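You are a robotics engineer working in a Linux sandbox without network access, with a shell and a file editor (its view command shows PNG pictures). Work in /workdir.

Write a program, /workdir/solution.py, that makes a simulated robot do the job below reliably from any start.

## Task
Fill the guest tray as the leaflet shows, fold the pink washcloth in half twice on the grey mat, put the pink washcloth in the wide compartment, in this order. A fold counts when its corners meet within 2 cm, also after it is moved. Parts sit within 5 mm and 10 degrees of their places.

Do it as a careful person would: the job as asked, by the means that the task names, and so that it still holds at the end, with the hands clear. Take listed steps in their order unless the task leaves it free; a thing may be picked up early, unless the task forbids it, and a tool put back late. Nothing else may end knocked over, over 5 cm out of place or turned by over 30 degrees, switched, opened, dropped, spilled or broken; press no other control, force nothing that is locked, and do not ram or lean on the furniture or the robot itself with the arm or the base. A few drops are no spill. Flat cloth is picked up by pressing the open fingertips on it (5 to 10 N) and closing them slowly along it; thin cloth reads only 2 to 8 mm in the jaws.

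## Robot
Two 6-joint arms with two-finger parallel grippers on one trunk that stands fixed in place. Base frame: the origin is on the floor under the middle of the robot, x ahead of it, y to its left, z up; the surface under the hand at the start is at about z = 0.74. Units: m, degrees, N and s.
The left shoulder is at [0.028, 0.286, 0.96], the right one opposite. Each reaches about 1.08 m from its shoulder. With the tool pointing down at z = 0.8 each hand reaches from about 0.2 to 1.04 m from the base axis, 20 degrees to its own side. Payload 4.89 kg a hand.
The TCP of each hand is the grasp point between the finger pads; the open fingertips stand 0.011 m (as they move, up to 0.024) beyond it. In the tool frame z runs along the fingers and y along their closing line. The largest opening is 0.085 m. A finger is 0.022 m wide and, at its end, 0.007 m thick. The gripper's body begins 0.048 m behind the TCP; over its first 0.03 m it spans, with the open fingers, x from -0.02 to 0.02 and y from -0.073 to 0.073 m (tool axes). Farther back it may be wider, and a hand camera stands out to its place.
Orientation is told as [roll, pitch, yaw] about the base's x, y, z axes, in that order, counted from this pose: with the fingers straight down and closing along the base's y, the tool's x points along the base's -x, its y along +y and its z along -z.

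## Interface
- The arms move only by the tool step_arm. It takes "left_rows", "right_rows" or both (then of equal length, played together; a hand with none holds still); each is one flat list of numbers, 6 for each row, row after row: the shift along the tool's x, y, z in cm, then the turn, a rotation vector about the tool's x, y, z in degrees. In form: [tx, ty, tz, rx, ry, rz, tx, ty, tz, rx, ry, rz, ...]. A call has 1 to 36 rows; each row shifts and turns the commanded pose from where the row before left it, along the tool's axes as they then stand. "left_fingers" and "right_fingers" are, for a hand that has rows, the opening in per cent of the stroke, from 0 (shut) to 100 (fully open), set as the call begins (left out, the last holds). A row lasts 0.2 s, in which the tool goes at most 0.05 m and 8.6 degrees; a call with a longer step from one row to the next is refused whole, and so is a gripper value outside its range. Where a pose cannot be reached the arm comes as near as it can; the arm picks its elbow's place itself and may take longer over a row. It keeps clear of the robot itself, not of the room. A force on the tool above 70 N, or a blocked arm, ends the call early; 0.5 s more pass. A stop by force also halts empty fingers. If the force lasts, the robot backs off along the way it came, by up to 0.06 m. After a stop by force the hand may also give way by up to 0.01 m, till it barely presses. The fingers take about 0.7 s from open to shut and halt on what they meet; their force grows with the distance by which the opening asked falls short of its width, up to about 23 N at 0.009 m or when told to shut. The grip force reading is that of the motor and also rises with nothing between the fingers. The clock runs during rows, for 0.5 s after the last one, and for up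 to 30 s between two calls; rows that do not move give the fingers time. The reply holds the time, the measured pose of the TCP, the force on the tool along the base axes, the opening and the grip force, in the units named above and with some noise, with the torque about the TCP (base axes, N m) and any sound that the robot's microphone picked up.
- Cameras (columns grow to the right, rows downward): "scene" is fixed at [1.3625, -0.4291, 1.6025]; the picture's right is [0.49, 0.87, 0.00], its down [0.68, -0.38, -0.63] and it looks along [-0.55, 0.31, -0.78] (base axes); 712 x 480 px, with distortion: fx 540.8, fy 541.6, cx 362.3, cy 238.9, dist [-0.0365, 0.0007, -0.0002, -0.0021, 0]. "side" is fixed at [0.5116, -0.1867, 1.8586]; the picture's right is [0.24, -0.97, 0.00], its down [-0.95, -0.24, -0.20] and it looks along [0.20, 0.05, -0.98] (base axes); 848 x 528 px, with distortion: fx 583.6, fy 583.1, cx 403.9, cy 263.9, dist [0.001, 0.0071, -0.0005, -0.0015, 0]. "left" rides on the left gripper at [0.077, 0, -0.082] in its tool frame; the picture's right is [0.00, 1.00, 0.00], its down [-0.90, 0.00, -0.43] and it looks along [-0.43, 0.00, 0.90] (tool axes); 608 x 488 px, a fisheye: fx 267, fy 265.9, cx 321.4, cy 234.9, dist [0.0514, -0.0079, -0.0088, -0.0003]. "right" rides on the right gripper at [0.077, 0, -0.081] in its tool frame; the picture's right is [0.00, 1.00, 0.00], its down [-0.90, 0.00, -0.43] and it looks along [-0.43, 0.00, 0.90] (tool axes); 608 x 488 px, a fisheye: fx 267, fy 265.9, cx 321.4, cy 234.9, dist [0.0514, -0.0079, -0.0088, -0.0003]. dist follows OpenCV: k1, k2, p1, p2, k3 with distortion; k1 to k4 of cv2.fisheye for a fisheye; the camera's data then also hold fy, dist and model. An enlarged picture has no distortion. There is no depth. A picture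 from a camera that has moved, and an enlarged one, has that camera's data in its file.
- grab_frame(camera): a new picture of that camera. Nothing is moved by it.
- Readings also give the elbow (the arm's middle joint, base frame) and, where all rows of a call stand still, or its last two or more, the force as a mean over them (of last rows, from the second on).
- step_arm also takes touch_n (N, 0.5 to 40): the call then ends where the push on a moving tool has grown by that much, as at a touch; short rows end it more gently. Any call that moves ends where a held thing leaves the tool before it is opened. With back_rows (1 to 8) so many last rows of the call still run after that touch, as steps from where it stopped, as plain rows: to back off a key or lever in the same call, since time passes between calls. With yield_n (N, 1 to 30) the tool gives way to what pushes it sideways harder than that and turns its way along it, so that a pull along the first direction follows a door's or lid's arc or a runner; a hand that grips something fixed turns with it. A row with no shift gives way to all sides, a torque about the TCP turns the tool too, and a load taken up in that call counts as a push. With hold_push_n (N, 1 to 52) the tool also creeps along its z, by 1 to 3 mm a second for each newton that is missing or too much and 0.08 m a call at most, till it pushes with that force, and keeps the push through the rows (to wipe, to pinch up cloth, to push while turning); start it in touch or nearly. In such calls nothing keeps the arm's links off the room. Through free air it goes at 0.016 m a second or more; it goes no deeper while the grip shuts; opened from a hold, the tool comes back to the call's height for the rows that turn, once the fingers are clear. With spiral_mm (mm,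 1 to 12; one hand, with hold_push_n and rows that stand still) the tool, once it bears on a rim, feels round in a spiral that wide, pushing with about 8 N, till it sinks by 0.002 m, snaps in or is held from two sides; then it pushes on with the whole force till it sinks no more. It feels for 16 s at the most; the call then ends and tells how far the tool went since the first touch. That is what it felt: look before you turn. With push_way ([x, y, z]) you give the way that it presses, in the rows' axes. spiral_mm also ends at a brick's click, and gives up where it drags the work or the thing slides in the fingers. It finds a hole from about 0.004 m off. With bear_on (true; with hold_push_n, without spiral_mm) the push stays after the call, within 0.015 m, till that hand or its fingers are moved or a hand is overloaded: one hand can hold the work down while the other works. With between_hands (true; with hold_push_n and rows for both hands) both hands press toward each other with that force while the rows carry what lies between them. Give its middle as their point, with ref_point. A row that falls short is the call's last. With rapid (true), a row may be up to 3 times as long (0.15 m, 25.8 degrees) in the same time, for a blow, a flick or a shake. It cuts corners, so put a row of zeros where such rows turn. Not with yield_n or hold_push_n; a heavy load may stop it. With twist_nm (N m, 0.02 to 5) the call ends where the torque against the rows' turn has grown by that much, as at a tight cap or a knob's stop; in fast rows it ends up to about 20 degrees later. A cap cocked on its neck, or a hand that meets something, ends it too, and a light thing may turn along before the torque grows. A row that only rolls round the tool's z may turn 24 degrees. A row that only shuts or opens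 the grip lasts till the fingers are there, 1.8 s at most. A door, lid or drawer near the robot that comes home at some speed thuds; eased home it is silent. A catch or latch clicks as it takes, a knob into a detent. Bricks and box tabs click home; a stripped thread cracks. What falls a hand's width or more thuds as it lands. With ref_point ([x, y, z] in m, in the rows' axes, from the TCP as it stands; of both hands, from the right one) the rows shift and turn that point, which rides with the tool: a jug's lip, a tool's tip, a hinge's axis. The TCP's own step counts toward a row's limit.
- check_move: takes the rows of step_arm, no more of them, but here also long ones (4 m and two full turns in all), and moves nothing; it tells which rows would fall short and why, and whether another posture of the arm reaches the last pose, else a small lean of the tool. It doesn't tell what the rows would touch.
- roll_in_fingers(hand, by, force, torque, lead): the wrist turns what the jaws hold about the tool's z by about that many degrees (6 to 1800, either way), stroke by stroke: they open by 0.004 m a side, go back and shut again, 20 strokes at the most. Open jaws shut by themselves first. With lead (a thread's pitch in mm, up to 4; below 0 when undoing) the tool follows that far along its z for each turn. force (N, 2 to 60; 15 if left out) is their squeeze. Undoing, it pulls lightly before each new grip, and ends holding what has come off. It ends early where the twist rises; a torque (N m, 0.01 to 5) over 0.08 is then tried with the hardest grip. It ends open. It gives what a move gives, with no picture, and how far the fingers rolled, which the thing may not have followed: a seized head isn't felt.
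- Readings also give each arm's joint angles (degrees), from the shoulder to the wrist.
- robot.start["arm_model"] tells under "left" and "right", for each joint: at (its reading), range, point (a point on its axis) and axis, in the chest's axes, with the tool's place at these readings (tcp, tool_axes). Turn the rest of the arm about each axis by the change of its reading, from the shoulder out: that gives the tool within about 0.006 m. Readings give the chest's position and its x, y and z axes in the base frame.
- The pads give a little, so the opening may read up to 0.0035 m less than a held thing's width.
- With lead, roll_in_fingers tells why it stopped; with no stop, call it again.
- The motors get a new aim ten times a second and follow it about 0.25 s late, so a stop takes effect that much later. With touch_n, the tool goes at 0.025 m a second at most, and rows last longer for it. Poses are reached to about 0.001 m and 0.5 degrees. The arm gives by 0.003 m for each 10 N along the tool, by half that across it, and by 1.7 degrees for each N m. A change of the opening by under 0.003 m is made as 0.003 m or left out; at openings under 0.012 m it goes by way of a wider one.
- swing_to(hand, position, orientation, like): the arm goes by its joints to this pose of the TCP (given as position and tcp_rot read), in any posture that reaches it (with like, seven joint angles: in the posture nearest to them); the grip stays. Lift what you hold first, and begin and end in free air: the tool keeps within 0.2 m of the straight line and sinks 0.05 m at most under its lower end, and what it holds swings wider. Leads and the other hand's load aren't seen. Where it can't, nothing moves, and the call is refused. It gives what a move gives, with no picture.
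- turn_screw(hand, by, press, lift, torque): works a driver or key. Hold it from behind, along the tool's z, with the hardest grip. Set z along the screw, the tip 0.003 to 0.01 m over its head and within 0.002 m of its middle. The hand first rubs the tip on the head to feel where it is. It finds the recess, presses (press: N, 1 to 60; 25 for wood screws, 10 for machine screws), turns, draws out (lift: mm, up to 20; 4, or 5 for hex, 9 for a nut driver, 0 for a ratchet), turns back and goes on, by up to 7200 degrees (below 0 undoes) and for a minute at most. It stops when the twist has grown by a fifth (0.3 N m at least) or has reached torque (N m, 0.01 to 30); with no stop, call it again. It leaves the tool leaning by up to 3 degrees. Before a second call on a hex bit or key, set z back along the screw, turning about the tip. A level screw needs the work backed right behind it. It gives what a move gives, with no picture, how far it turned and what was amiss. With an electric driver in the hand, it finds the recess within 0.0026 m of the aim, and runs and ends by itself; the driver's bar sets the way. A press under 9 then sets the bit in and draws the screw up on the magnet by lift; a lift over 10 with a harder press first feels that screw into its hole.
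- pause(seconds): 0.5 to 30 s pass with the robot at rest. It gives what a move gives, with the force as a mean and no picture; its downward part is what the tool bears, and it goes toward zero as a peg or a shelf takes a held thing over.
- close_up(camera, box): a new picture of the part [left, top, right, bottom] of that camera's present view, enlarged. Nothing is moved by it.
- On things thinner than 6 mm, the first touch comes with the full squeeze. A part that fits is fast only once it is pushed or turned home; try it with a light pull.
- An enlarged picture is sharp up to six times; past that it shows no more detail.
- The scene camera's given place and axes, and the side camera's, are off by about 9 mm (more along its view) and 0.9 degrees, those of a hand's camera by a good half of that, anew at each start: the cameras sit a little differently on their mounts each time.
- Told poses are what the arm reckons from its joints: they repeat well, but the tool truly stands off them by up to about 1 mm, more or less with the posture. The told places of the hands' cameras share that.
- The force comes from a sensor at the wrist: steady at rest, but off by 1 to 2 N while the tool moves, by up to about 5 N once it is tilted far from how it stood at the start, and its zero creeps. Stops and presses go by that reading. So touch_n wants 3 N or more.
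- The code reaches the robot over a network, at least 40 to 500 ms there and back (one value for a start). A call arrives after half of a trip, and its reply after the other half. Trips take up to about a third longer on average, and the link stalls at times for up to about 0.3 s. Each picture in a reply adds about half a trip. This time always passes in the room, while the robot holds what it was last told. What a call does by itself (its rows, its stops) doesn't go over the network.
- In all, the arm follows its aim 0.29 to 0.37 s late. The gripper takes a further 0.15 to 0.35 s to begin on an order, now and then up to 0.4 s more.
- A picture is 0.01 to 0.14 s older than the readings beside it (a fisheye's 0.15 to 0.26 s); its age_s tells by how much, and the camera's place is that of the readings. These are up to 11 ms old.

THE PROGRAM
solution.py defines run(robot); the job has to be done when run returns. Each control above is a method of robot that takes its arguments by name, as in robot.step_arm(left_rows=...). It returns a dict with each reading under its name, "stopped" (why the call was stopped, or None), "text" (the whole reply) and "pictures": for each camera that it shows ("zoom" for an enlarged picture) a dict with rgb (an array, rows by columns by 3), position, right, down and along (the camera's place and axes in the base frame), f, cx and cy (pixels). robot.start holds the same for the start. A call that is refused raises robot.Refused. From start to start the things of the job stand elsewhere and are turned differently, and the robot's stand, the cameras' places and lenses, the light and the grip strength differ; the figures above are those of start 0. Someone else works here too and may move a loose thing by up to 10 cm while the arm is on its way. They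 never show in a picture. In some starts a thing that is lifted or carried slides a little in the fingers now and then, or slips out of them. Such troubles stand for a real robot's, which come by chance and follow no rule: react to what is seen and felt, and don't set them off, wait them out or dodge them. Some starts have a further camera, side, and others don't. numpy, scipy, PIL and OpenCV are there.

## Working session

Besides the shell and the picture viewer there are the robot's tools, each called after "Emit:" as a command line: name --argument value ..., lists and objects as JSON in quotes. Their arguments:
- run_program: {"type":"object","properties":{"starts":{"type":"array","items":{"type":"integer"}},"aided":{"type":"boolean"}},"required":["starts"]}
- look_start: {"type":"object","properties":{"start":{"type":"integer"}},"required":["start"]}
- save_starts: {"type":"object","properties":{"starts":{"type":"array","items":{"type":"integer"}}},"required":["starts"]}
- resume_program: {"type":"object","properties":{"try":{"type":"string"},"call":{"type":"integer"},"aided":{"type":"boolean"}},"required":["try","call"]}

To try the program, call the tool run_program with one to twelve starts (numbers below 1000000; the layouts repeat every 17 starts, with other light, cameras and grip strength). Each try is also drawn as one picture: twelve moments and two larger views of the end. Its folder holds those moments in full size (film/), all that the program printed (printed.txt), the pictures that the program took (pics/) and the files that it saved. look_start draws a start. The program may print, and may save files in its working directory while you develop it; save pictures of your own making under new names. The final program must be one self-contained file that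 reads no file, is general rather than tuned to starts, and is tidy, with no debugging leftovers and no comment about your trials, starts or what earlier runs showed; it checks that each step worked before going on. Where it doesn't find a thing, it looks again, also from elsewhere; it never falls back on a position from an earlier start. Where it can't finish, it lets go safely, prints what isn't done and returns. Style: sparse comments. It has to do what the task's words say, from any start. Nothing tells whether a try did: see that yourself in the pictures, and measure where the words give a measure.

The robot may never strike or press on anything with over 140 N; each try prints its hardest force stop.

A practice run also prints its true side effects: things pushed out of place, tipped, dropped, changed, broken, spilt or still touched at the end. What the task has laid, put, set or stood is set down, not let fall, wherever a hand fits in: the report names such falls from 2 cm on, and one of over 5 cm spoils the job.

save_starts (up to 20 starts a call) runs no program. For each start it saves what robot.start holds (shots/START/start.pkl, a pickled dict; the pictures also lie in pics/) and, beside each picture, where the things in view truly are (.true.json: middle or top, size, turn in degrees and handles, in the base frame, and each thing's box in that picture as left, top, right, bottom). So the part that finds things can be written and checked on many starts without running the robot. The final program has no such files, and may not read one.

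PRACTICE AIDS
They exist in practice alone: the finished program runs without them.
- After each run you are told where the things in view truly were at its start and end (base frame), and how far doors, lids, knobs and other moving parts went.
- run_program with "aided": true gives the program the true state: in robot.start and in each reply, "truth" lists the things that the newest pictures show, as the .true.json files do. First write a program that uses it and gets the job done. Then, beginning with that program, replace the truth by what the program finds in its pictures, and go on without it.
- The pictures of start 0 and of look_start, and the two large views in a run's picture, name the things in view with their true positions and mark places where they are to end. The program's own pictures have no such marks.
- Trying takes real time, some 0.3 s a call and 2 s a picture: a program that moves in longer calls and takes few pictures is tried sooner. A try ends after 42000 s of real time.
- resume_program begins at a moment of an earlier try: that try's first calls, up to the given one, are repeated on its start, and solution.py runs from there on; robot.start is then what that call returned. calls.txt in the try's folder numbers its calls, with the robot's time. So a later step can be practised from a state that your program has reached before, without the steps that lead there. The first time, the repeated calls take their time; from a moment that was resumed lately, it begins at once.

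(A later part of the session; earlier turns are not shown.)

```bash
cd /workdir && ls && wc -l src/*.py && cat src/a_base.py src/b_things.py
```

```text
c1.py
c2.py
c3.py
c4.py
c5.py
c6.py
c7.py
c8.py
cal.pkl
cal2.pkl
cal7.npy
cal7b.npy
cal7c.npy
cam0.py
clib.py
data.py
dbg.py
dev.py
e1.py
e2.py
e3.py
e4.py
e5.py
last.sh
lib0.py
m1.py
m2.py
m3.py
m4.py
mk.sh
mont.py
paint.pkl
pics
runs
sheet.py
shots
solution.py
src
start0
t1.py
t2.py
t3.py
t4.py
t5.py
t6.py
t7.py
tr.py
v
  156 src/a_base.py
  195 src/b_things.py
  132 src/c_vision.py
   69 src/d_finding.py
  108 src/e_rig.py
  117 src/f_table.py
  189 src/g_parts.py
  966 total
"""Fill the guest tray as its leaflet shows, fold the washcloth twice and lay it in the tray."""
from functools import lru_cache

import cv2
import numpy as np
from scipy.spatial import ConvexHull
from scipy.spatial.transform import Rotation

UP = np.array([0.0, 0.0, 1.0])
TABLE_Z = 0.74


class Trouble(Exception):
    """A step that could not be done."""


# ---------------------------------------------------------------- geometry

def vec(*parts):
    return np.hstack(parts).astype(float)


def unit(v):
    return v / np.maximum(np.linalg.norm(v, axis=-1, keepdims=True), 1e-12)


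def turn(degrees):
    return Rotation.from_rotvec(np.radians(degrees)).as_matrix()


def turn_of(matrix):
    return np.degrees(Rotation.from_matrix(matrix).as_rotvec())


def wrap(degrees, period=360.0):
    return (degrees + period / 2) % period - period / 2


def frame(position=(0, 0, 0), axes=None, yaw=0.0):
    pose = np.eye(4)
    pose[:3, :3] = turn(UP * yaw) if axes is None else axes
    pose[:3, 3] = position
    return pose


def place_of(pose):
    return pose[:3, 3].copy()


def yaw_of(pose):
    return np.degrees(np.arctan2(pose[1, 0], pose[0, 0]))


def lean_of(pose):
    return np.degrees(np.arccos(np.clip(pose[2, 2], -1, 1)))


def shifted(pose, by):
    return frame(pose[:3, 3] + by, pose[:3, :3])


def nudged(pose, step):
    """The pose after a shift (m) and a turn (degrees) in its own axes."""
    return pose @ frame(step[:3], turn(step[3:]))


def carry(pose, points):
    return np.asarray(points) @ pose[:3, :3].T + pose[:3, 3]


def inverse(pose):
    return frame(-pose[:3, :3].T @ pose[:3, 3], pose[:3, :3].T)


def ring(radius, z, x=0.0, y=0.0, count=40):
    a = np.arange(count) * 2 * np.pi / count
    return np.column_stack([x + radius * np.cos(a), y + radius * np.sin(a), np.full(count, z)])


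def oblong(length, width, z, corner=0.0, x=0.0, y=0.0):
    a = np.radians(np.add.outer([0, 90, 180, 270], np.linspace(0, 90, 5) if corner else [45]))
    side = np.array([[1, 1], [-1, 1], [-1, -1], [1, -1]])[:, None]
    xy = side * [length / 2 - corner, width / 2 - corner] + corner * np.dstack([np.cos(a), np.sin(a)])
    xy = xy.reshape(-1, 2) + [x, y]
    return np.column_stack([xy, np.full(len(xy), z)])


def lathe(*profile):
    return np.vstack([ring(radius, z) for radius, z in profile])


def block(length, width, foot, top, corner=0.0, edge=0.0):
    layers = []
    for a in np.radians([0, 30, 60, 90]) if edge else [0.0]:
        inset, rise = edge * (1 - np.cos(a)), edge * (1 - np.sin(a))
        for z in (foot + rise, top - rise):
            layers.append(oblong(length - 2 * inset, width - 2 * inset, z, corner and max(corner - inset, 1e-4)))
    return np.vstack(layers)


def box(xs, ys, zs):
    return np.array([[x, y, z] for x in xs for y in ys for z in zs], float)


def resample(loop, spacing):
    """Evenly spaced points on a closed line, with its direction there."""
    step = np.roll(loop, -1, axis=0) - loop
    ends = np.cumsum(np.linalg.norm(step, axis=1))
    at = np.arange(spacing / 2, ends[-1], spacing)
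    k = np.searchsorted(ends, at)
    way = unit(step)[k]
    return loop[k] + step[k] - way * (ends[k] - at)[:, None], way


class Solid:
    """The convex hull of some points."""

    def __init__(self, points):
        hull = ConvexHull(points)
        self.points = points[hull.vertices]
        self.planes = np.unique(hull.equations.round(6), axis=0)

    def hides(self, points, eye, grow):
        """Which of the points have the solid between them and the eye."""
        depth = points @ self.planes[:, :3].T + self.planes[:, 3] - grow
        rate = (eye - points) @ self.planes[:, :3].T
        at = -depth / np.where(np.abs(rate) < 1e-12, 1e-12, rate)
        enter = np.where(rate < 0, at, 0).max(axis=1)
        leave = np.where(rate >= 0, at, 1).min(axis=1)
        return np.maximum(enter, 0) < np.minimum(leave, 1)


class Shape:
    """Convex parts, whose outlines show in a picture, and lines that show where they are not hidden."""

    def __init__(self, parts=(), lines=()):
        self.parts = [Solid(p) for p in parts]
        self.lines = list(lines)

    def hides(self, pose, points, eye, grow):
        back = inverse(pose)
        points, eye = carry(back, points), carry(back, eye)
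        hidden = np.zeros(len(points), bool)
        for part in self.parts:
            hidden |= part.hides(points, eye, grow)
        return hidden

    def edges(self, pose, view, spacing):
        """Points on the edges that the view can show and their directions, in the shape's axes."""
        loops = list(self.lines)
        for part in self.parts:
            pixels = view.project(carry(pose, part.points)).astype(np.float32)
            loops.append(part.points[cv2.convexHull(pixels, returnPoints=False)[:, 0]])
        points, ways = (np.vstack(a) for a in zip(*(resample(loop, spacing) for loop in loops)))
        keep = ~self.hides(pose, carry(pose, points), view.eye, -0.0003)
        return points[keep], ways[keep]


# ---------------------------------------------------------------- the things

def outside(a, b):
    """Signed distance from a corner, given those from its two sides."""
    return np.hypot(np.maximum(a, 0), np.maximum(b, 0)) + np.minimum(np.maximum(a, b), 0)


class Looks:
    """What to search a plan for: level outlines, painted places, and the turns that look different."""

    def __init__(self, outlines, paints=(), yaws=(0,), least=0.2):
        self.outlines, self.paints, self.yaws, self.least = outlines, paints, yaws, least


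class Body:
    """A thing's shape and looks, and its bulk as prisms (length, width, corner, foot, top, x, y)."""

    def __init__(self, name, shape, looks, bulk):
        self.name, self.shape, self.looks = name, shape, looks
        self.bulk = [tuple(b) + (0, 0)[len(b) - 5:] for b in bulk]
        self.height = max(b[4] for b in bulk)
        self.skin = np.vstack([
            resample(oblong(length, width, z, corner, x, y), 0.008)[0]
            for length, width, corner, foot, top, x, y in self.bulk for z in np.linspace(foot, top, 3)])

    def gaps(self, pose, points):
        local = carry(inverse(pose), points)
        gaps = np.inf
        for length, width, corner, foot, top, x, y in self.bulk:
            a = np.abs(local[..., 0] - x) - length / 2 + corner
            b = np.abs(local[..., 1] - y) - width / 2 + corner
            side = outside(a, b) - corner
            gaps = np.minimum(gaps, outside(side, np.maximum(foot - local[..., 2], local[..., 2] - top)))
        return gaps


class Part(Body):
    """A thing that goes into the tray.

    seat: its place in the tray's axes; entry: how far above that it first meets its hole.
    holds: (height of the fingertips, width there), best first; across: the yaw of its closing line if not round.
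    """

    def __init__(self, name, shape, looks, bulk, seat, entry, holds, across=None):
        super().__init__(name, shape, looks, bulk)
        self.seat, self.entry, self.holds, self.across = frame(seat), entry, holds, across
        self.middle = UP * self.height / 2


def column(width, foot, top):
    return width, width, width / 2, foot, top


FLOOR, INSERT_TOP, RIM = 0.006, 0.020, 0.028
WELL = INSERT_TOP - FLOOR


# Lightness, redness and blueness against the table's wood, and how far each may differ.
PAINTS = {
    "white": ((0.3, -0.14, 0.22), (0.25, 0.06, 0.07)), "bristles": ((0.0, -0.1, 0.11), (0.4, 0.04, 0.05)),
    "orange": ((-0.2, 0.26, -0.32), (0.3, 0.08, 0.13)), "blue": ((-0.17, -0.38, 0.47), (0.3, 0.13, 0.12)),
    "green": ((-0.2, -0.35, -0.1), (0.3, 0.11, 0.12)), "yellow": ((-0.2, 0.03, -0.62), (0.35, 0.08, 0.2)),
    "teal": ((-0.8, -0.8, 0.22), (0.55, 0.3, 0.12)), "purple": ((0.1, 0.0, 0.5), (0.35, 0.07, 0.1)),
    "brown": ((-0.6, 0.16, 0.04), (0.35, 0.12, 0.12)), "pink": ((-0.2, 0.24, 0.12), (0.45, 0.1, 0.07))}
HALF_TURN = range(0, 180, 10)


def patch(length, width, z):
    return box(np.arange(-length / 2, length / 2 + 1e-4, 0.002), np.arange(-width / 2, width / 2 + 1e-4, 0.002), [z])


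def bottle(name, paint, along):
    shape = Shape([lathe((0.0137, 0), (0.0147, 0.001), (0.0147, 0.0237)),
                   lathe((0.015, 0.0237), (0.015, 0.056), (0.0138, 0.059), (0.0082, 0.0678)),
                   lathe((0.0093, 0.0678), (0.0093, 0.081), (0.0083, 0.082))],
                  [ring(0.015, 0.031), ring(0.015, 0.0462)])
    looks = Looks([ring(0.0093, 0.08)], [("white", patch(0.008, 0.008, 0.08)), (paint, ring(0.012, 0.058))])
    return Part(name, shape, looks, [column(0.030, 0, 0.061), column(0.019, 0.061, 0.082)], (along, 0.070, FLOOR),
                WELL, [(0.036, 0.030), (0.044, 0.030), (0.068, 0.0186)])


BRUSH = Part("nail brush",
             Shape([block(0.080, 0.028, 0, 0.014, 0.002, 0.002), block(0.0735, 0.022, 0.014, 0.028)]),
             Looks([oblong(0.080, 0.028, 0.012)],
                   [("bristles", patch(0.068, 0.016, 0.026)), ("brown", resample(oblong(0.078, 0.026, 0.006), 0.002)[0])],
                   HALF_TURN),
             [(0.080, 0.028, 0.002, 0, 0.028)], (0.079, 0.018, FLOOR), WELL, [(0.016, 0.025)], across=90)
DISH = Part("soap dish",
            Shape([np.vstack([block(0.053, 0.075, 0, 0.003, 0.005, 0.001),
                              block(0.054, 0.076, 0.020, 0.022, 0.005, 0.0007)])],
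                  [oblong(0.0484, 0.0704, 0.022, 0.002)]),
            Looks([oblong(0.054, 0.076, 0.02, 0.005)], [("white", patch(0.048, 0.070, 0.02))], HALF_TURN, 0.48),
            [(0.054, 0.076, 0.005, 0, 0.022)], (0.138, -0.052, FLOOR), WELL, [(0.0155, 0.054)], across=0)
SOAP = Part("guest soap",
            Shape([block(0.042, 0.064, 0, 0.022, 0.0055, 0.0055)]),
            Looks([oblong(0.042, 0.064, 0.016, 0.005)], [("purple", patch(0.036, 0.058, 0.02))], HALF_TURN, 0.4),
            [(0.042, 0.064, 0.005, 0, 0.022)], (0.138, -0.052, FLOOR + 0.012), 0.010, [(0.011, 0.042)], across=0)
BALM = Part("lip balm",
            Shape([lathe((0.0083, 0), (0.0083, 0.0378)), lathe((0.0085, 0.0378), (0.0085, 0.055), (0.0075, 0.056))]),
            Looks([ring(0.0085, 0.054)],
                  [("white", patch(0.008, 0.008, 0.054)), ("yellow", patch(0.008, 0.008, 0.012))]),
            [column(0.017, 0, 0.056)], (0.151, 0.018, FLOOR), WELL, [(0.032, 0.017), (0.042, 0.017)])
CUP = Part("rinsing cup",
           Shape([lathe((0.0234, 0), (0.0244, 0.001), (0.0274, 0.0744), (0.0268, 0.075))], [ring(0.0246, 0.075)]),
           Looks([ring(0.0265, 0.074)], [("teal", ring(0.023, 0.074))], least=0.4),
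           [column(0.055, 0, 0.075)], (0.063, -0.052, FLOOR), WELL, [(0.048, 0.054), (0.058, 0.054)])
LID = Part("cup lid",
           Shape([lathe((0.021, 0), (0.021, 0.0064)),
                  lathe((0.0276, 0.0064), (0.028, 0.0068), (0.028, 0.0106), (0.0276, 0.011)),
                  lathe((0.008, 0.011), (0.008, 0.026), (0.007, 0.027))]),
           Looks([ring(0.028, 0.01)], [("white", patch(0.036, 0.036, 0.01))], least=0.55),
           [column(0.056, 0, 0.011), column(0.016, 0.011, 0.027)], (0.063, -0.052, FLOOR + 0.069), 0.006,
           [(0.013, 0.016)])
SHAMPOO = bottle("shampoo bottle", "orange", 0.053)
CONDITIONER = bottle("conditioner bottle", "blue", 0.101)
LOTION = bottle("lotion bottle", "green", 0.149)
LEAFLET_ORDER = [BRUSH, DISH, SOAP, BALM, CUP, LID, LOTION, CONDITIONER, SHAMPOO]

HOLES = [ring(0.016, INSERT_TOP, *p.seat[:2, 3]) for p in (SHAMPOO, CONDITIONER, LOTION)] + [
    ring(0.0095, INSERT_TOP, *BALM.seat[:2, 3]), ring(0.026, INSERT_TOP, *CUP.seat[:2, 3]),
    oblong(0.082, 0.030, INSERT_TOP, 0, *BRUSH.seat[:2, 3]), oblong(0.056, 0.078, INSERT_TOP, 0, *DISH.seat[:2, 3])]
INSERT_MIDDLE = vec(0.101, 0, INSERT_TOP)
COMPARTMENT_MIDDLE = vec(-0.076, 0, FLOOR)
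TRAY = Body("guest tray", Shape(lines=HOLES),
            Looks(HOLES + [oblong(0.370, 0.214, INSERT_TOP)], yaws=range(0, 360, 3)),
            [(0.370, 0.214, 0, 0, FLOOR), (0.152, 0.2, 0, 0, INSERT_TOP, 0.101, 0),
             (0.370, 0.008, 0, 0, RIM, 0, 0.103), (0.370, 0.008, 0, 0, RIM, 0, -0.103),
             (0.008, 0.214, 0, 0, RIM, 0.181, 0), (0.008, 0.214, 0, 0, RIM, -0.181, 0)])
MAT_SIDE, MAT_TOP = 0.308, 0.003
MAT = Body("grey mat", Shape([block(MAT_SIDE, MAT_SIDE, 0, MAT_TOP)]),
           Looks([oblong(MAT_SIDE, MAT_SIDE, MAT_TOP)], yaws=range(-44, 46, 2)),
           [(MAT_SIDE, MAT_SIDE, 0, 0, MAT_TOP)])


# ---------------------------------------------------------------- the robot's build

STROKE, LONGEST = 0.085, 0.810
DOWN = np.diag([-1.0, 1.0, -1.0])
SIDE = {"left": 1, "right": -1}


def other(hand):
    return "left" if hand == "right" else "right"


def shoulder(hand):
    return vec(0.06, 0.42 * SIDE[hand], 0.96)


def tool_axes(yaw=0.0, tilt=0.0):
    """Fingers down, turned by yaw, then tilted about their closing line away from the camera's side."""
    return turn(UP * yaw) @ turn([0, -tilt, 0]) @ DOWN


def posture(hand, pose):
    """Distance from shoulder to wrist and the last joint's angle, for a pose of the tool."""
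    wrist = place_of(pose) - 0.2421 * pose[:3, 2] - shoulder(hand)
    heading = np.arctan2(wrist[1], wrist[0]) + SIDE[hand] * np.arcsin(min(0.134 / np.hypot(*wrist[:2]), 1))
    across = vec(-np.sin(heading), np.cos(heading), 0)
    link = unit(np.cross(pose[:3, 2], across))
    forearm = wrist - 0.1 * link
    span = np.linalg.norm(forearm - across * (across @ forearm))
    return span, np.degrees(np.arctan2(link @ -pose[:3, 1], link @ -pose[:3, 0]))


def reachable(hand, pose, spare=0.0):
    span, roll = posture(hand, pose)
    return 0.3 < span < LONGEST - spare and abs(roll) < 168


def tip_length(opening):
    """How far the fingertips stand beyond the TCP."""
    return np.sqrt(0.0575 ** 2 - (opening / 2 - 0.0057) ** 2) - 0.033


def finger_boxes(opening):
    inner, tip = opening / 2, tip_length(opening)
    one = [((-0.011, 0.011), (inner, inner + 0.0075), (tip - 0.038, tip)),
           ((-0.008, 0.008), (inner, inner + 0.014), (tip - 0.038, tip - 0.008)),
           ((-0.0195, 0.0195), (inner, inner + 0.016), (tip - 0.056, tip - 0.038)),
           ((-0.014, 0.014), (inner, inner + 0.032), (tip - 0.060, tip - 0.042)),
           ((-0.020, 0.020), (0, max(inner + 0.032, 0.068)), (-0.095, tip - 0.060))]
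    return one + [(xs, (-ys[1], -ys[0]), zs) for xs, ys, zs in one]


WRIST_BOXES = [((-0.054, 0.04), (-0.04, 0.04), (-0.16, -0.076)), ((0.04, 0.103), (-0.016, 0.016), (-0.115, -0.075))]


@lru_cache(None)
def hand_skin(opening):
    """Points on the gripper, its wrist and its camera, in the tool's axes."""
    return np.vstack([box(*(np.linspace(a, b, 2 + int((b - a) / 0.016)) for a, b in spans))
                      for spans in finger_boxes(opening) + WRIST_BOXES])
```

```bash
cd /workdir && cat src/c_vision.py src/d_finding.py src/e_rig.py
```

```text
# ---------------------------------------------------------------- pictures

class Camera:
    """What is learnt about a camera: how it sits off its told pose, and the tone it gives the table's wood."""

    def __init__(self):
        self.mount, self.wood = np.zeros(6), np.zeros(3)


class View:
    def __init__(self, picture, camera, cover=()):
        self.picture, self.camera, self.cover = picture, camera, list(cover)
        self.told = frame(picture["position"], np.column_stack([picture[k] for k in ("right", "down", "along")]))
        self.height, self.width = picture["rgb"].shape[:2]
        self.tones = cv2.GaussianBlur(np.log(picture["rgb"].astype(np.float32) + 20), (0, 0), 0.8)

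    @property
    def pose(self):
        return nudged(self.told, self.camera.mount)

    @property
    def eye(self):
        return place_of(self.pose)

    def project(self, points, pose=None):
        pose = self.pose if pose is None else pose
        local = (points - pose[:3, 3]) @ pose[:3, :3]
        x, y, z = local[..., 0], local[..., 1], local[..., 2]
        p = self.picture
        if p.get("model") == "fisheye":
            off = np.hypot(x, y) + 1e-12
            angle = np.minimum(np.arctan2(off, z), 1.45)
            scale = angle * np.polyval(vec(p["dist"][3::-1], 1), angle ** 2) / off
            x, y = x * scale, y * scale
        else:
            x, y = x / np.maximum(z, 1e-3), y / np.maximum(z, 1e-3)
            if "dist" in p:
                k1, k2, p1, p2, k3 = p["dist"]
                r = np.minimum(x * x + y * y, 1.5)
                scale = 1 + r * (k1 + r * (k2 + r * k3))
                x, y = (x * scale + 2 * p1 * x * y + p2 * (r + 2 * x * x),
                        y * scale + 2 * p2 * x * y + p1 * (r + 2 * y * y))
        return np.stack([p["cx"] + p["f"] * x, p["cy"] + p.get("fy", p["f"]) * y], axis=-1)

    def holds(self, pixels, border=3):
        u, v = pixels[..., 0], pixels[..., 1]
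        inside = (u > border) & (v > border) & (u < self.width - 1 - border) & (v < self.height - 1 - border)
        if self.picture.get("model") == "fisheye":
            inside &= np.hypot(u - self.picture["cx"], v - self.picture["cy"]) < 1.08 * self.picture["f"]
        return inside

    def shows(self, points, others=()):
        seen = self.holds(self.project(points))
        for shape, pose in self.cover + list(others):
            seen[seen] = ~shape.hides(pose, points[seen], self.eye, 0.0015)
        return seen

    def pixel_size(self, point):
        return np.linalg.norm(point - self.eye) / self.picture["f"]


def sample(image, pixels):
    pixels = pixels.astype(np.float32)
    return cv2.remap(image, pixels[..., 0], pixels[..., 1], cv2.INTER_LINEAR, borderMode=cv2.BORDER_REPLICATE)


def nearest_edges(view, pixels, normals, reach):
    """Offset along each normal to the best edge within reach (pixels), and whether there is one."""
    at = np.arange(-np.ceil(reach) - 2, np.ceil(reach) + 2.1, 0.5)
    tones = sample(view.tones, pixels[:, None] + at[:, None] * normals[:, None])
    slope = np.linalg.norm(tones[:, 2:] - tones[:, :-2], axis=2)
    before, middle, after = slope[:, :-2], slope[:, 1:-1], slope[:, 2:]
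    at = at[2:-2]
    floor = np.percentile(slope, 25, axis=1)[:, None]
    peak = (middle >= before) & (middle > after) & (middle > 0.02) & (middle > 1.5 * floor)
    worth = peak * np.sqrt(middle) * np.exp(-0.5 * (at / (0.6 * reach)) ** 2)
    rows, k = np.arange(len(pixels)), worth.argmax(axis=1)
    a, b, c = before[rows, k], middle[rows, k], after[rows, k]
    return at[k] + 0.25 * (a - c) / np.minimum(a - 2 * b + c, -1e-9), peak[rows, k]


def match_edges(shape, pose, view, others, reach):
    size = view.pixel_size(place_of(pose))
    points, ways = shape.edges(pose, view, max(4 * size, 0.0012))
    keep = view.shows(carry(pose, points), others)
    points, ways = points[keep], ways[keep]
    if not len(points):
        return points, np.zeros((0, 2)), np.zeros((0, 2)), 0
    pixels = view.project(carry(pose, points))
    normals = unit(view.project(carry(pose, points + 1e-4 * ways)) - pixels)[:, ::-1] * [1, -1]
    offset, found = nearest_edges(view, pixels, normals, max(reach / size, 1.5))
    return points[found], (pixels + offset[:, None] * normals)[found], normals[found], len(points)


def fit(shape, pose, views, slack, reaches=(0.003, 0.002, 0.001, 0.0006), others=(), mount_slack=None, seen=None):
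    """Move the shape till its edges lie on those of the views; gives its pose and the share of edges met.

    slack says how far each axis of the pose may be off. With mount_slack the camera's mount is fitted too;
    seen then gives the pose at which the shape appears in each view to begin with.
    """
    mount = views[0].camera.mount
    slack = vec(slack, np.zeros(6) if mount_slack is None else mount_slack)
    free = np.flatnonzero(slack)
    state = vec(np.zeros(6), mount)

    def misses(state):
        moved = nudged(pose, state[:6])
        return np.concatenate([
            ((view.project(carry(moved, points), None if mount_slack is None else nudged(view.told, state[6:]))
              - pixels) * normals).sum(axis=1) for view, (points, pixels, normals, _) in zip(views, matches)])

    for reach in reaches:
        poses, seen = seen or [nudged(pose, state[:6])] * len(views), None
        matches = [match_edges(shape, at, view, others, reach) for at, view in zip(poses, views)]
        miss = misses(state)
        if len(miss) < 12:
            return pose, 0.0
        slopes = np.column_stack([(misses(state + 1e-3 * slack * (np.arange(12) == k)) - miss) * 1e3 for k in free])
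        step = np.zeros(len(free))
        for _ in range(10):
            left = miss + slopes @ step
            spread = max(0.4, 1.2 * np.median(np.abs(left)))
            weight = 0.5 / (1 + (left / spread) ** 2) ** 1.5
            step = -np.linalg.solve(slopes.T @ (slopes * weight[:, None]) + np.eye(len(free)),
                                    slopes.T @ (miss * weight) + state[free] / slack[free])
        state[free] += step * slack[free]
        if mount_slack is not None:
            mount[:] = state[6:]
    limit = max(0.8, 0.00035 / views[0].pixel_size(place_of(pose)))
    return nudged(pose, state[:6]), np.sum(np.abs(misses(state)) < limit) / sum(m[3] for m in matches)


# ---------------------------------------------------------------- finding things

def shade(tones, camera):
    """Lightness, redness and blueness, counted from those of the table's wood."""
    red, green, blue = np.moveaxis(tones - camera.wood, -1, 0)
    return np.stack([(red + green + blue) / 3, red - green, blue - green], axis=-1)


def likeness(tones, camera, paint):
    middle, spread = PAINTS[paint]
    return np.exp(-2 * (np.maximum(np.abs(shade(tones, camera) - middle) / spread - 1, 0) ** 2).sum(axis=-1))


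class Plan:
    """A patch of the table as seen from straight above, at any height, drawn from some views."""

    def __init__(self, views, low, high, cell=0.002):
        self.views, self.cell, self.layers = views, cell, {}
        self.grid = np.stack(np.meshgrid(*(np.arange(a, b, cell) for a, b in zip(low, high)), indexing="ij"), -1)

    def points(self, height):
        return np.dstack([self.grid, np.full(self.grid.shape[:2], TABLE_Z + height)])

    def layer(self, height, paint=None):
        """How much each cell looks like the paint; with none, the way that edges run there (doubled angle)."""
        if (height, paint) not in self.layers:
            points, total, weights = self.points(height), 0, 1e-6
            for view in self.views:
                pixels = view.project(points)
                tones = sample(view.tones, pixels)
                weight = (view.holds(pixels) * unit(view.eye - points)[..., 2] ** (1 if paint else 5))[..., None]
                if paint:
                    value = likeness(tones, view.camera, paint)[..., None]
                else:
                    a, b = np.gradient(tones, axis=(0, 1))
                    value = np.dstack([(a * a - b * b).sum(-1), 2 * (a * b).sum(-1)])
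                    value /= (a * a + b * b).sum(-1)[..., None] + 0.03 ** 2
                total, weights = total + weight * value, weights + weight
            self.layers[height, paint] = cv2.GaussianBlur((total / weights).astype(np.float32), (0, 0), 0.8)
        return self.layers[height, paint]

    def gather(self, layer, points, weights):
        """The weighted mean of a layer over the points, laid around each cell in turn."""
        cells = np.round(points[:, :2] / self.cell).astype(int)
        half = np.abs(cells).max()
        kernel = np.zeros((2 * half + 1,) * 2, np.float32)
        np.add.at(kernel, tuple((cells + half).T), weights / len(points))
        return cv2.filter2D(layer, -1, kernel, borderType=cv2.BORDER_CONSTANT)

    def score(self, looks, yaw):
        spin = turn(UP * yaw).T
        points, ways = (np.vstack(a) @ spin for a in zip(*(resample(loop, self.cell) for loop in looks.outlines)))
        grain = self.layer(points[0, 2])
        score = np.maximum(self.gather(grain[..., 0], points, ways[:, 1] ** 2 - ways[:, 0] ** 2)
                           + self.gather(grain[..., 1], points, -2 * ways[:, 0] * ways[:, 1]), 0)
        for paint, points in looks.paints:
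            score *= np.sqrt(np.maximum(self.gather(self.layer(points[0, 2], paint), points @ spin, 1.0), 0.01))
        return score

    def find(self, body, yaws=None, taken=()):
        """The likeliest pose of the body that is not where another thing is, and its score."""
        yaws = body.looks.yaws if yaws is None else yaws
        scores = np.stack([self.score(body.looks, yaw) for yaw in yaws])
        for thing, pose in taken:
            scores[:, thing.gaps(pose, self.points(0.002)) < 0.006] = 0
        k, i, j = np.unravel_index(scores.argmax(), scores.shape)
        return frame(vec(self.grid[i, j], TABLE_Z), yaw=yaws[k]), scores[k, i, j]


# ---------------------------------------------------------------- moving and looking

LENS = vec(0.077, 0, -0.082)
LENS_AXES = np.array([[0, 1, 0], [-0.902, 0, -0.431], [-0.431, 0, 0.902]]).T


def lean_and_yaw(pose):
    axis = np.cross(-UP, pose[:3, 2])
    lean = unit(axis) * np.degrees(np.arctan2(np.linalg.norm(axis), -pose[2, 2]))
    return lean, yaw_of(turn(-lean) @ pose[:3, :3] @ DOWN)


def line(hand, start, end, step=0.045):
    """Poses from start to end, easing in and out, turning the way the last joint allows."""
    (lean0, yaw0), (lean1, yaw1) = lean_and_yaw(start), lean_and_yaw(end)
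    roll = posture(hand, end)[1] - posture(hand, start)[1]
    swing = roll + wrap(yaw1 - yaw0 - roll)
    shift = place_of(end) - place_of(start)
    rows = max(np.linalg.norm(shift) / step, (abs(swing) + np.linalg.norm(lean1 - lean0)) / 8)
    count = int(np.ceil(rows)) + 2 if rows > 0.25 else 1
    pace = np.minimum(np.minimum(np.arange(1, count + 1), np.arange(count, 0, -1)), 3)
    return [frame(place_of(start) + s * shift, turn(lean0 + s * (lean1 - lean0)) @ tool_axes(yaw0 + s * swing))
            for s in np.cumsum(pace) / pace.sum()]


def viewpoint(target, distance, yaw=0.0, tilt=0.0):
    """The tool's pose from which its camera has the target in sight, clear of the fingers."""
    axes = tool_axes(yaw, tilt)
    return frame(target - axes @ (LENS + distance * unit(vec(-0.3, 0, 1))), axes)


def within_reach(hand, pose, pivot=None):
    """The pose, tilted away from the shoulder about the pivot as far as the arm needs."""
    pivot = place_of(pose) if pivot is None else pivot
    axis = unit(np.cross(pivot - shoulder(hand), UP))
    for tilt in range(45):
        tilted = frame(pivot, turn(axis * tilt)) @ shifted(pose, -pivot)
        if posture(hand, tilted)[0] < LONGEST - 0.004:
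            break
    return tilted


class Rig:
    def __init__(self, robot):
        self.robot, self.now = robot, robot.start
        self.cameras = {hand: Camera() for hand in SIDE}

    def pose(self, hand):
        angles = Rotation.from_euler("xyz", self.now[hand + "_tcp_rot"], degrees=True)
        return frame(self.now[hand + "_position"], angles.as_matrix() @ DOWN)

    def opening(self, hand):
        return self.now[hand + "_opening"]

    def play(self, paths, openings=None, **options):
        """Run the hands through their poses together; gives the reason if that was cut short."""
        count = max(len(path) for path in paths.values())
        for first in range(0, count, 36):
            call = dict(options)
            for hand, path in paths.items():
                last, rows = path[first - 1 if first <= len(path) else -1] if first else self.pose(hand), []
                for k in range(first, min(first + 36, count)):
                    pose = path[min(k, len(path) - 1)]
                    step = inverse(last) @ pose
                    rows += vec(100 * place_of(step), turn_of(step[:3, :3])).round(4).tolist()
                    last = pose
                call[hand + "_rows"] = rows
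                if openings and hand in openings:
                    call[hand + "_fingers"] = float(np.clip(100 * openings[hand] / STROKE, 0, 100))
            self.now = self.robot.step_arm(**call)
            if self.now["stopped"]:
                return self.now["stopped"]
        return None

    def move(self, routes, step=0.045, openings=None, rest=1, **options):
        """Go through each hand's waypoints and come to rest."""
        paths = {}
        for hand, route in routes.items():
            path = [self.pose(hand)]
            for pose in route:
                path += line(hand, path[-1], pose, step)
            paths[hand] = path[1:] + path[-1:] * rest
        return self.play(paths, openings, **options)

    def feel(self, hand, goal, step=0.002, force=4.5):
        """Creep straight to the goal, stopping at a touch."""
        start = place_of(self.pose(hand))
        count = int(np.linalg.norm(place_of(goal) - start) / step) + 1
        path = [frame(place, goal[:3, :3]) for place in np.linspace(start, place_of(goal), count + 1)[1:]]
        return self.play({hand: path + [goal]}, touch_n=force)

    def grip(self, openings):
        return self.play({hand: [self.pose(hand)] for hand in openings}, openings)

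    def look(self, hand, around=None):
        """A picture from the hand's camera; enlarged to hold the given points, if there are any."""
        tool = self.pose(hand)
        cover = [(Shape([box(*spans) for spans in finger_boxes(self.opening(hand))]), tool)]
        if around is None:
            return View(self.robot.grab_frame(camera=hand)["pictures"][hand], self.cameras[hand], cover)
        wide = View(self.robot.start["pictures"][hand], self.cameras[hand])
        pixels = wide.project(around, nudged(tool @ frame(LENS, LENS_AXES), self.cameras[hand].mount))
        middle, half = (pixels.max(axis=0) + pixels.min(axis=0)) / 2, np.maximum(np.ptp(pixels, axis=0) / 2 + 8, 50)
        corners = np.clip([middle - half, middle + half], 0, [wide.width - 1, wide.height - 1])
        reply = self.robot.close_up(camera=hand, box=[int(c) for c in corners.ravel()])
        return View(reply["pictures"]["zoom"], self.cameras[hand], cover)
```

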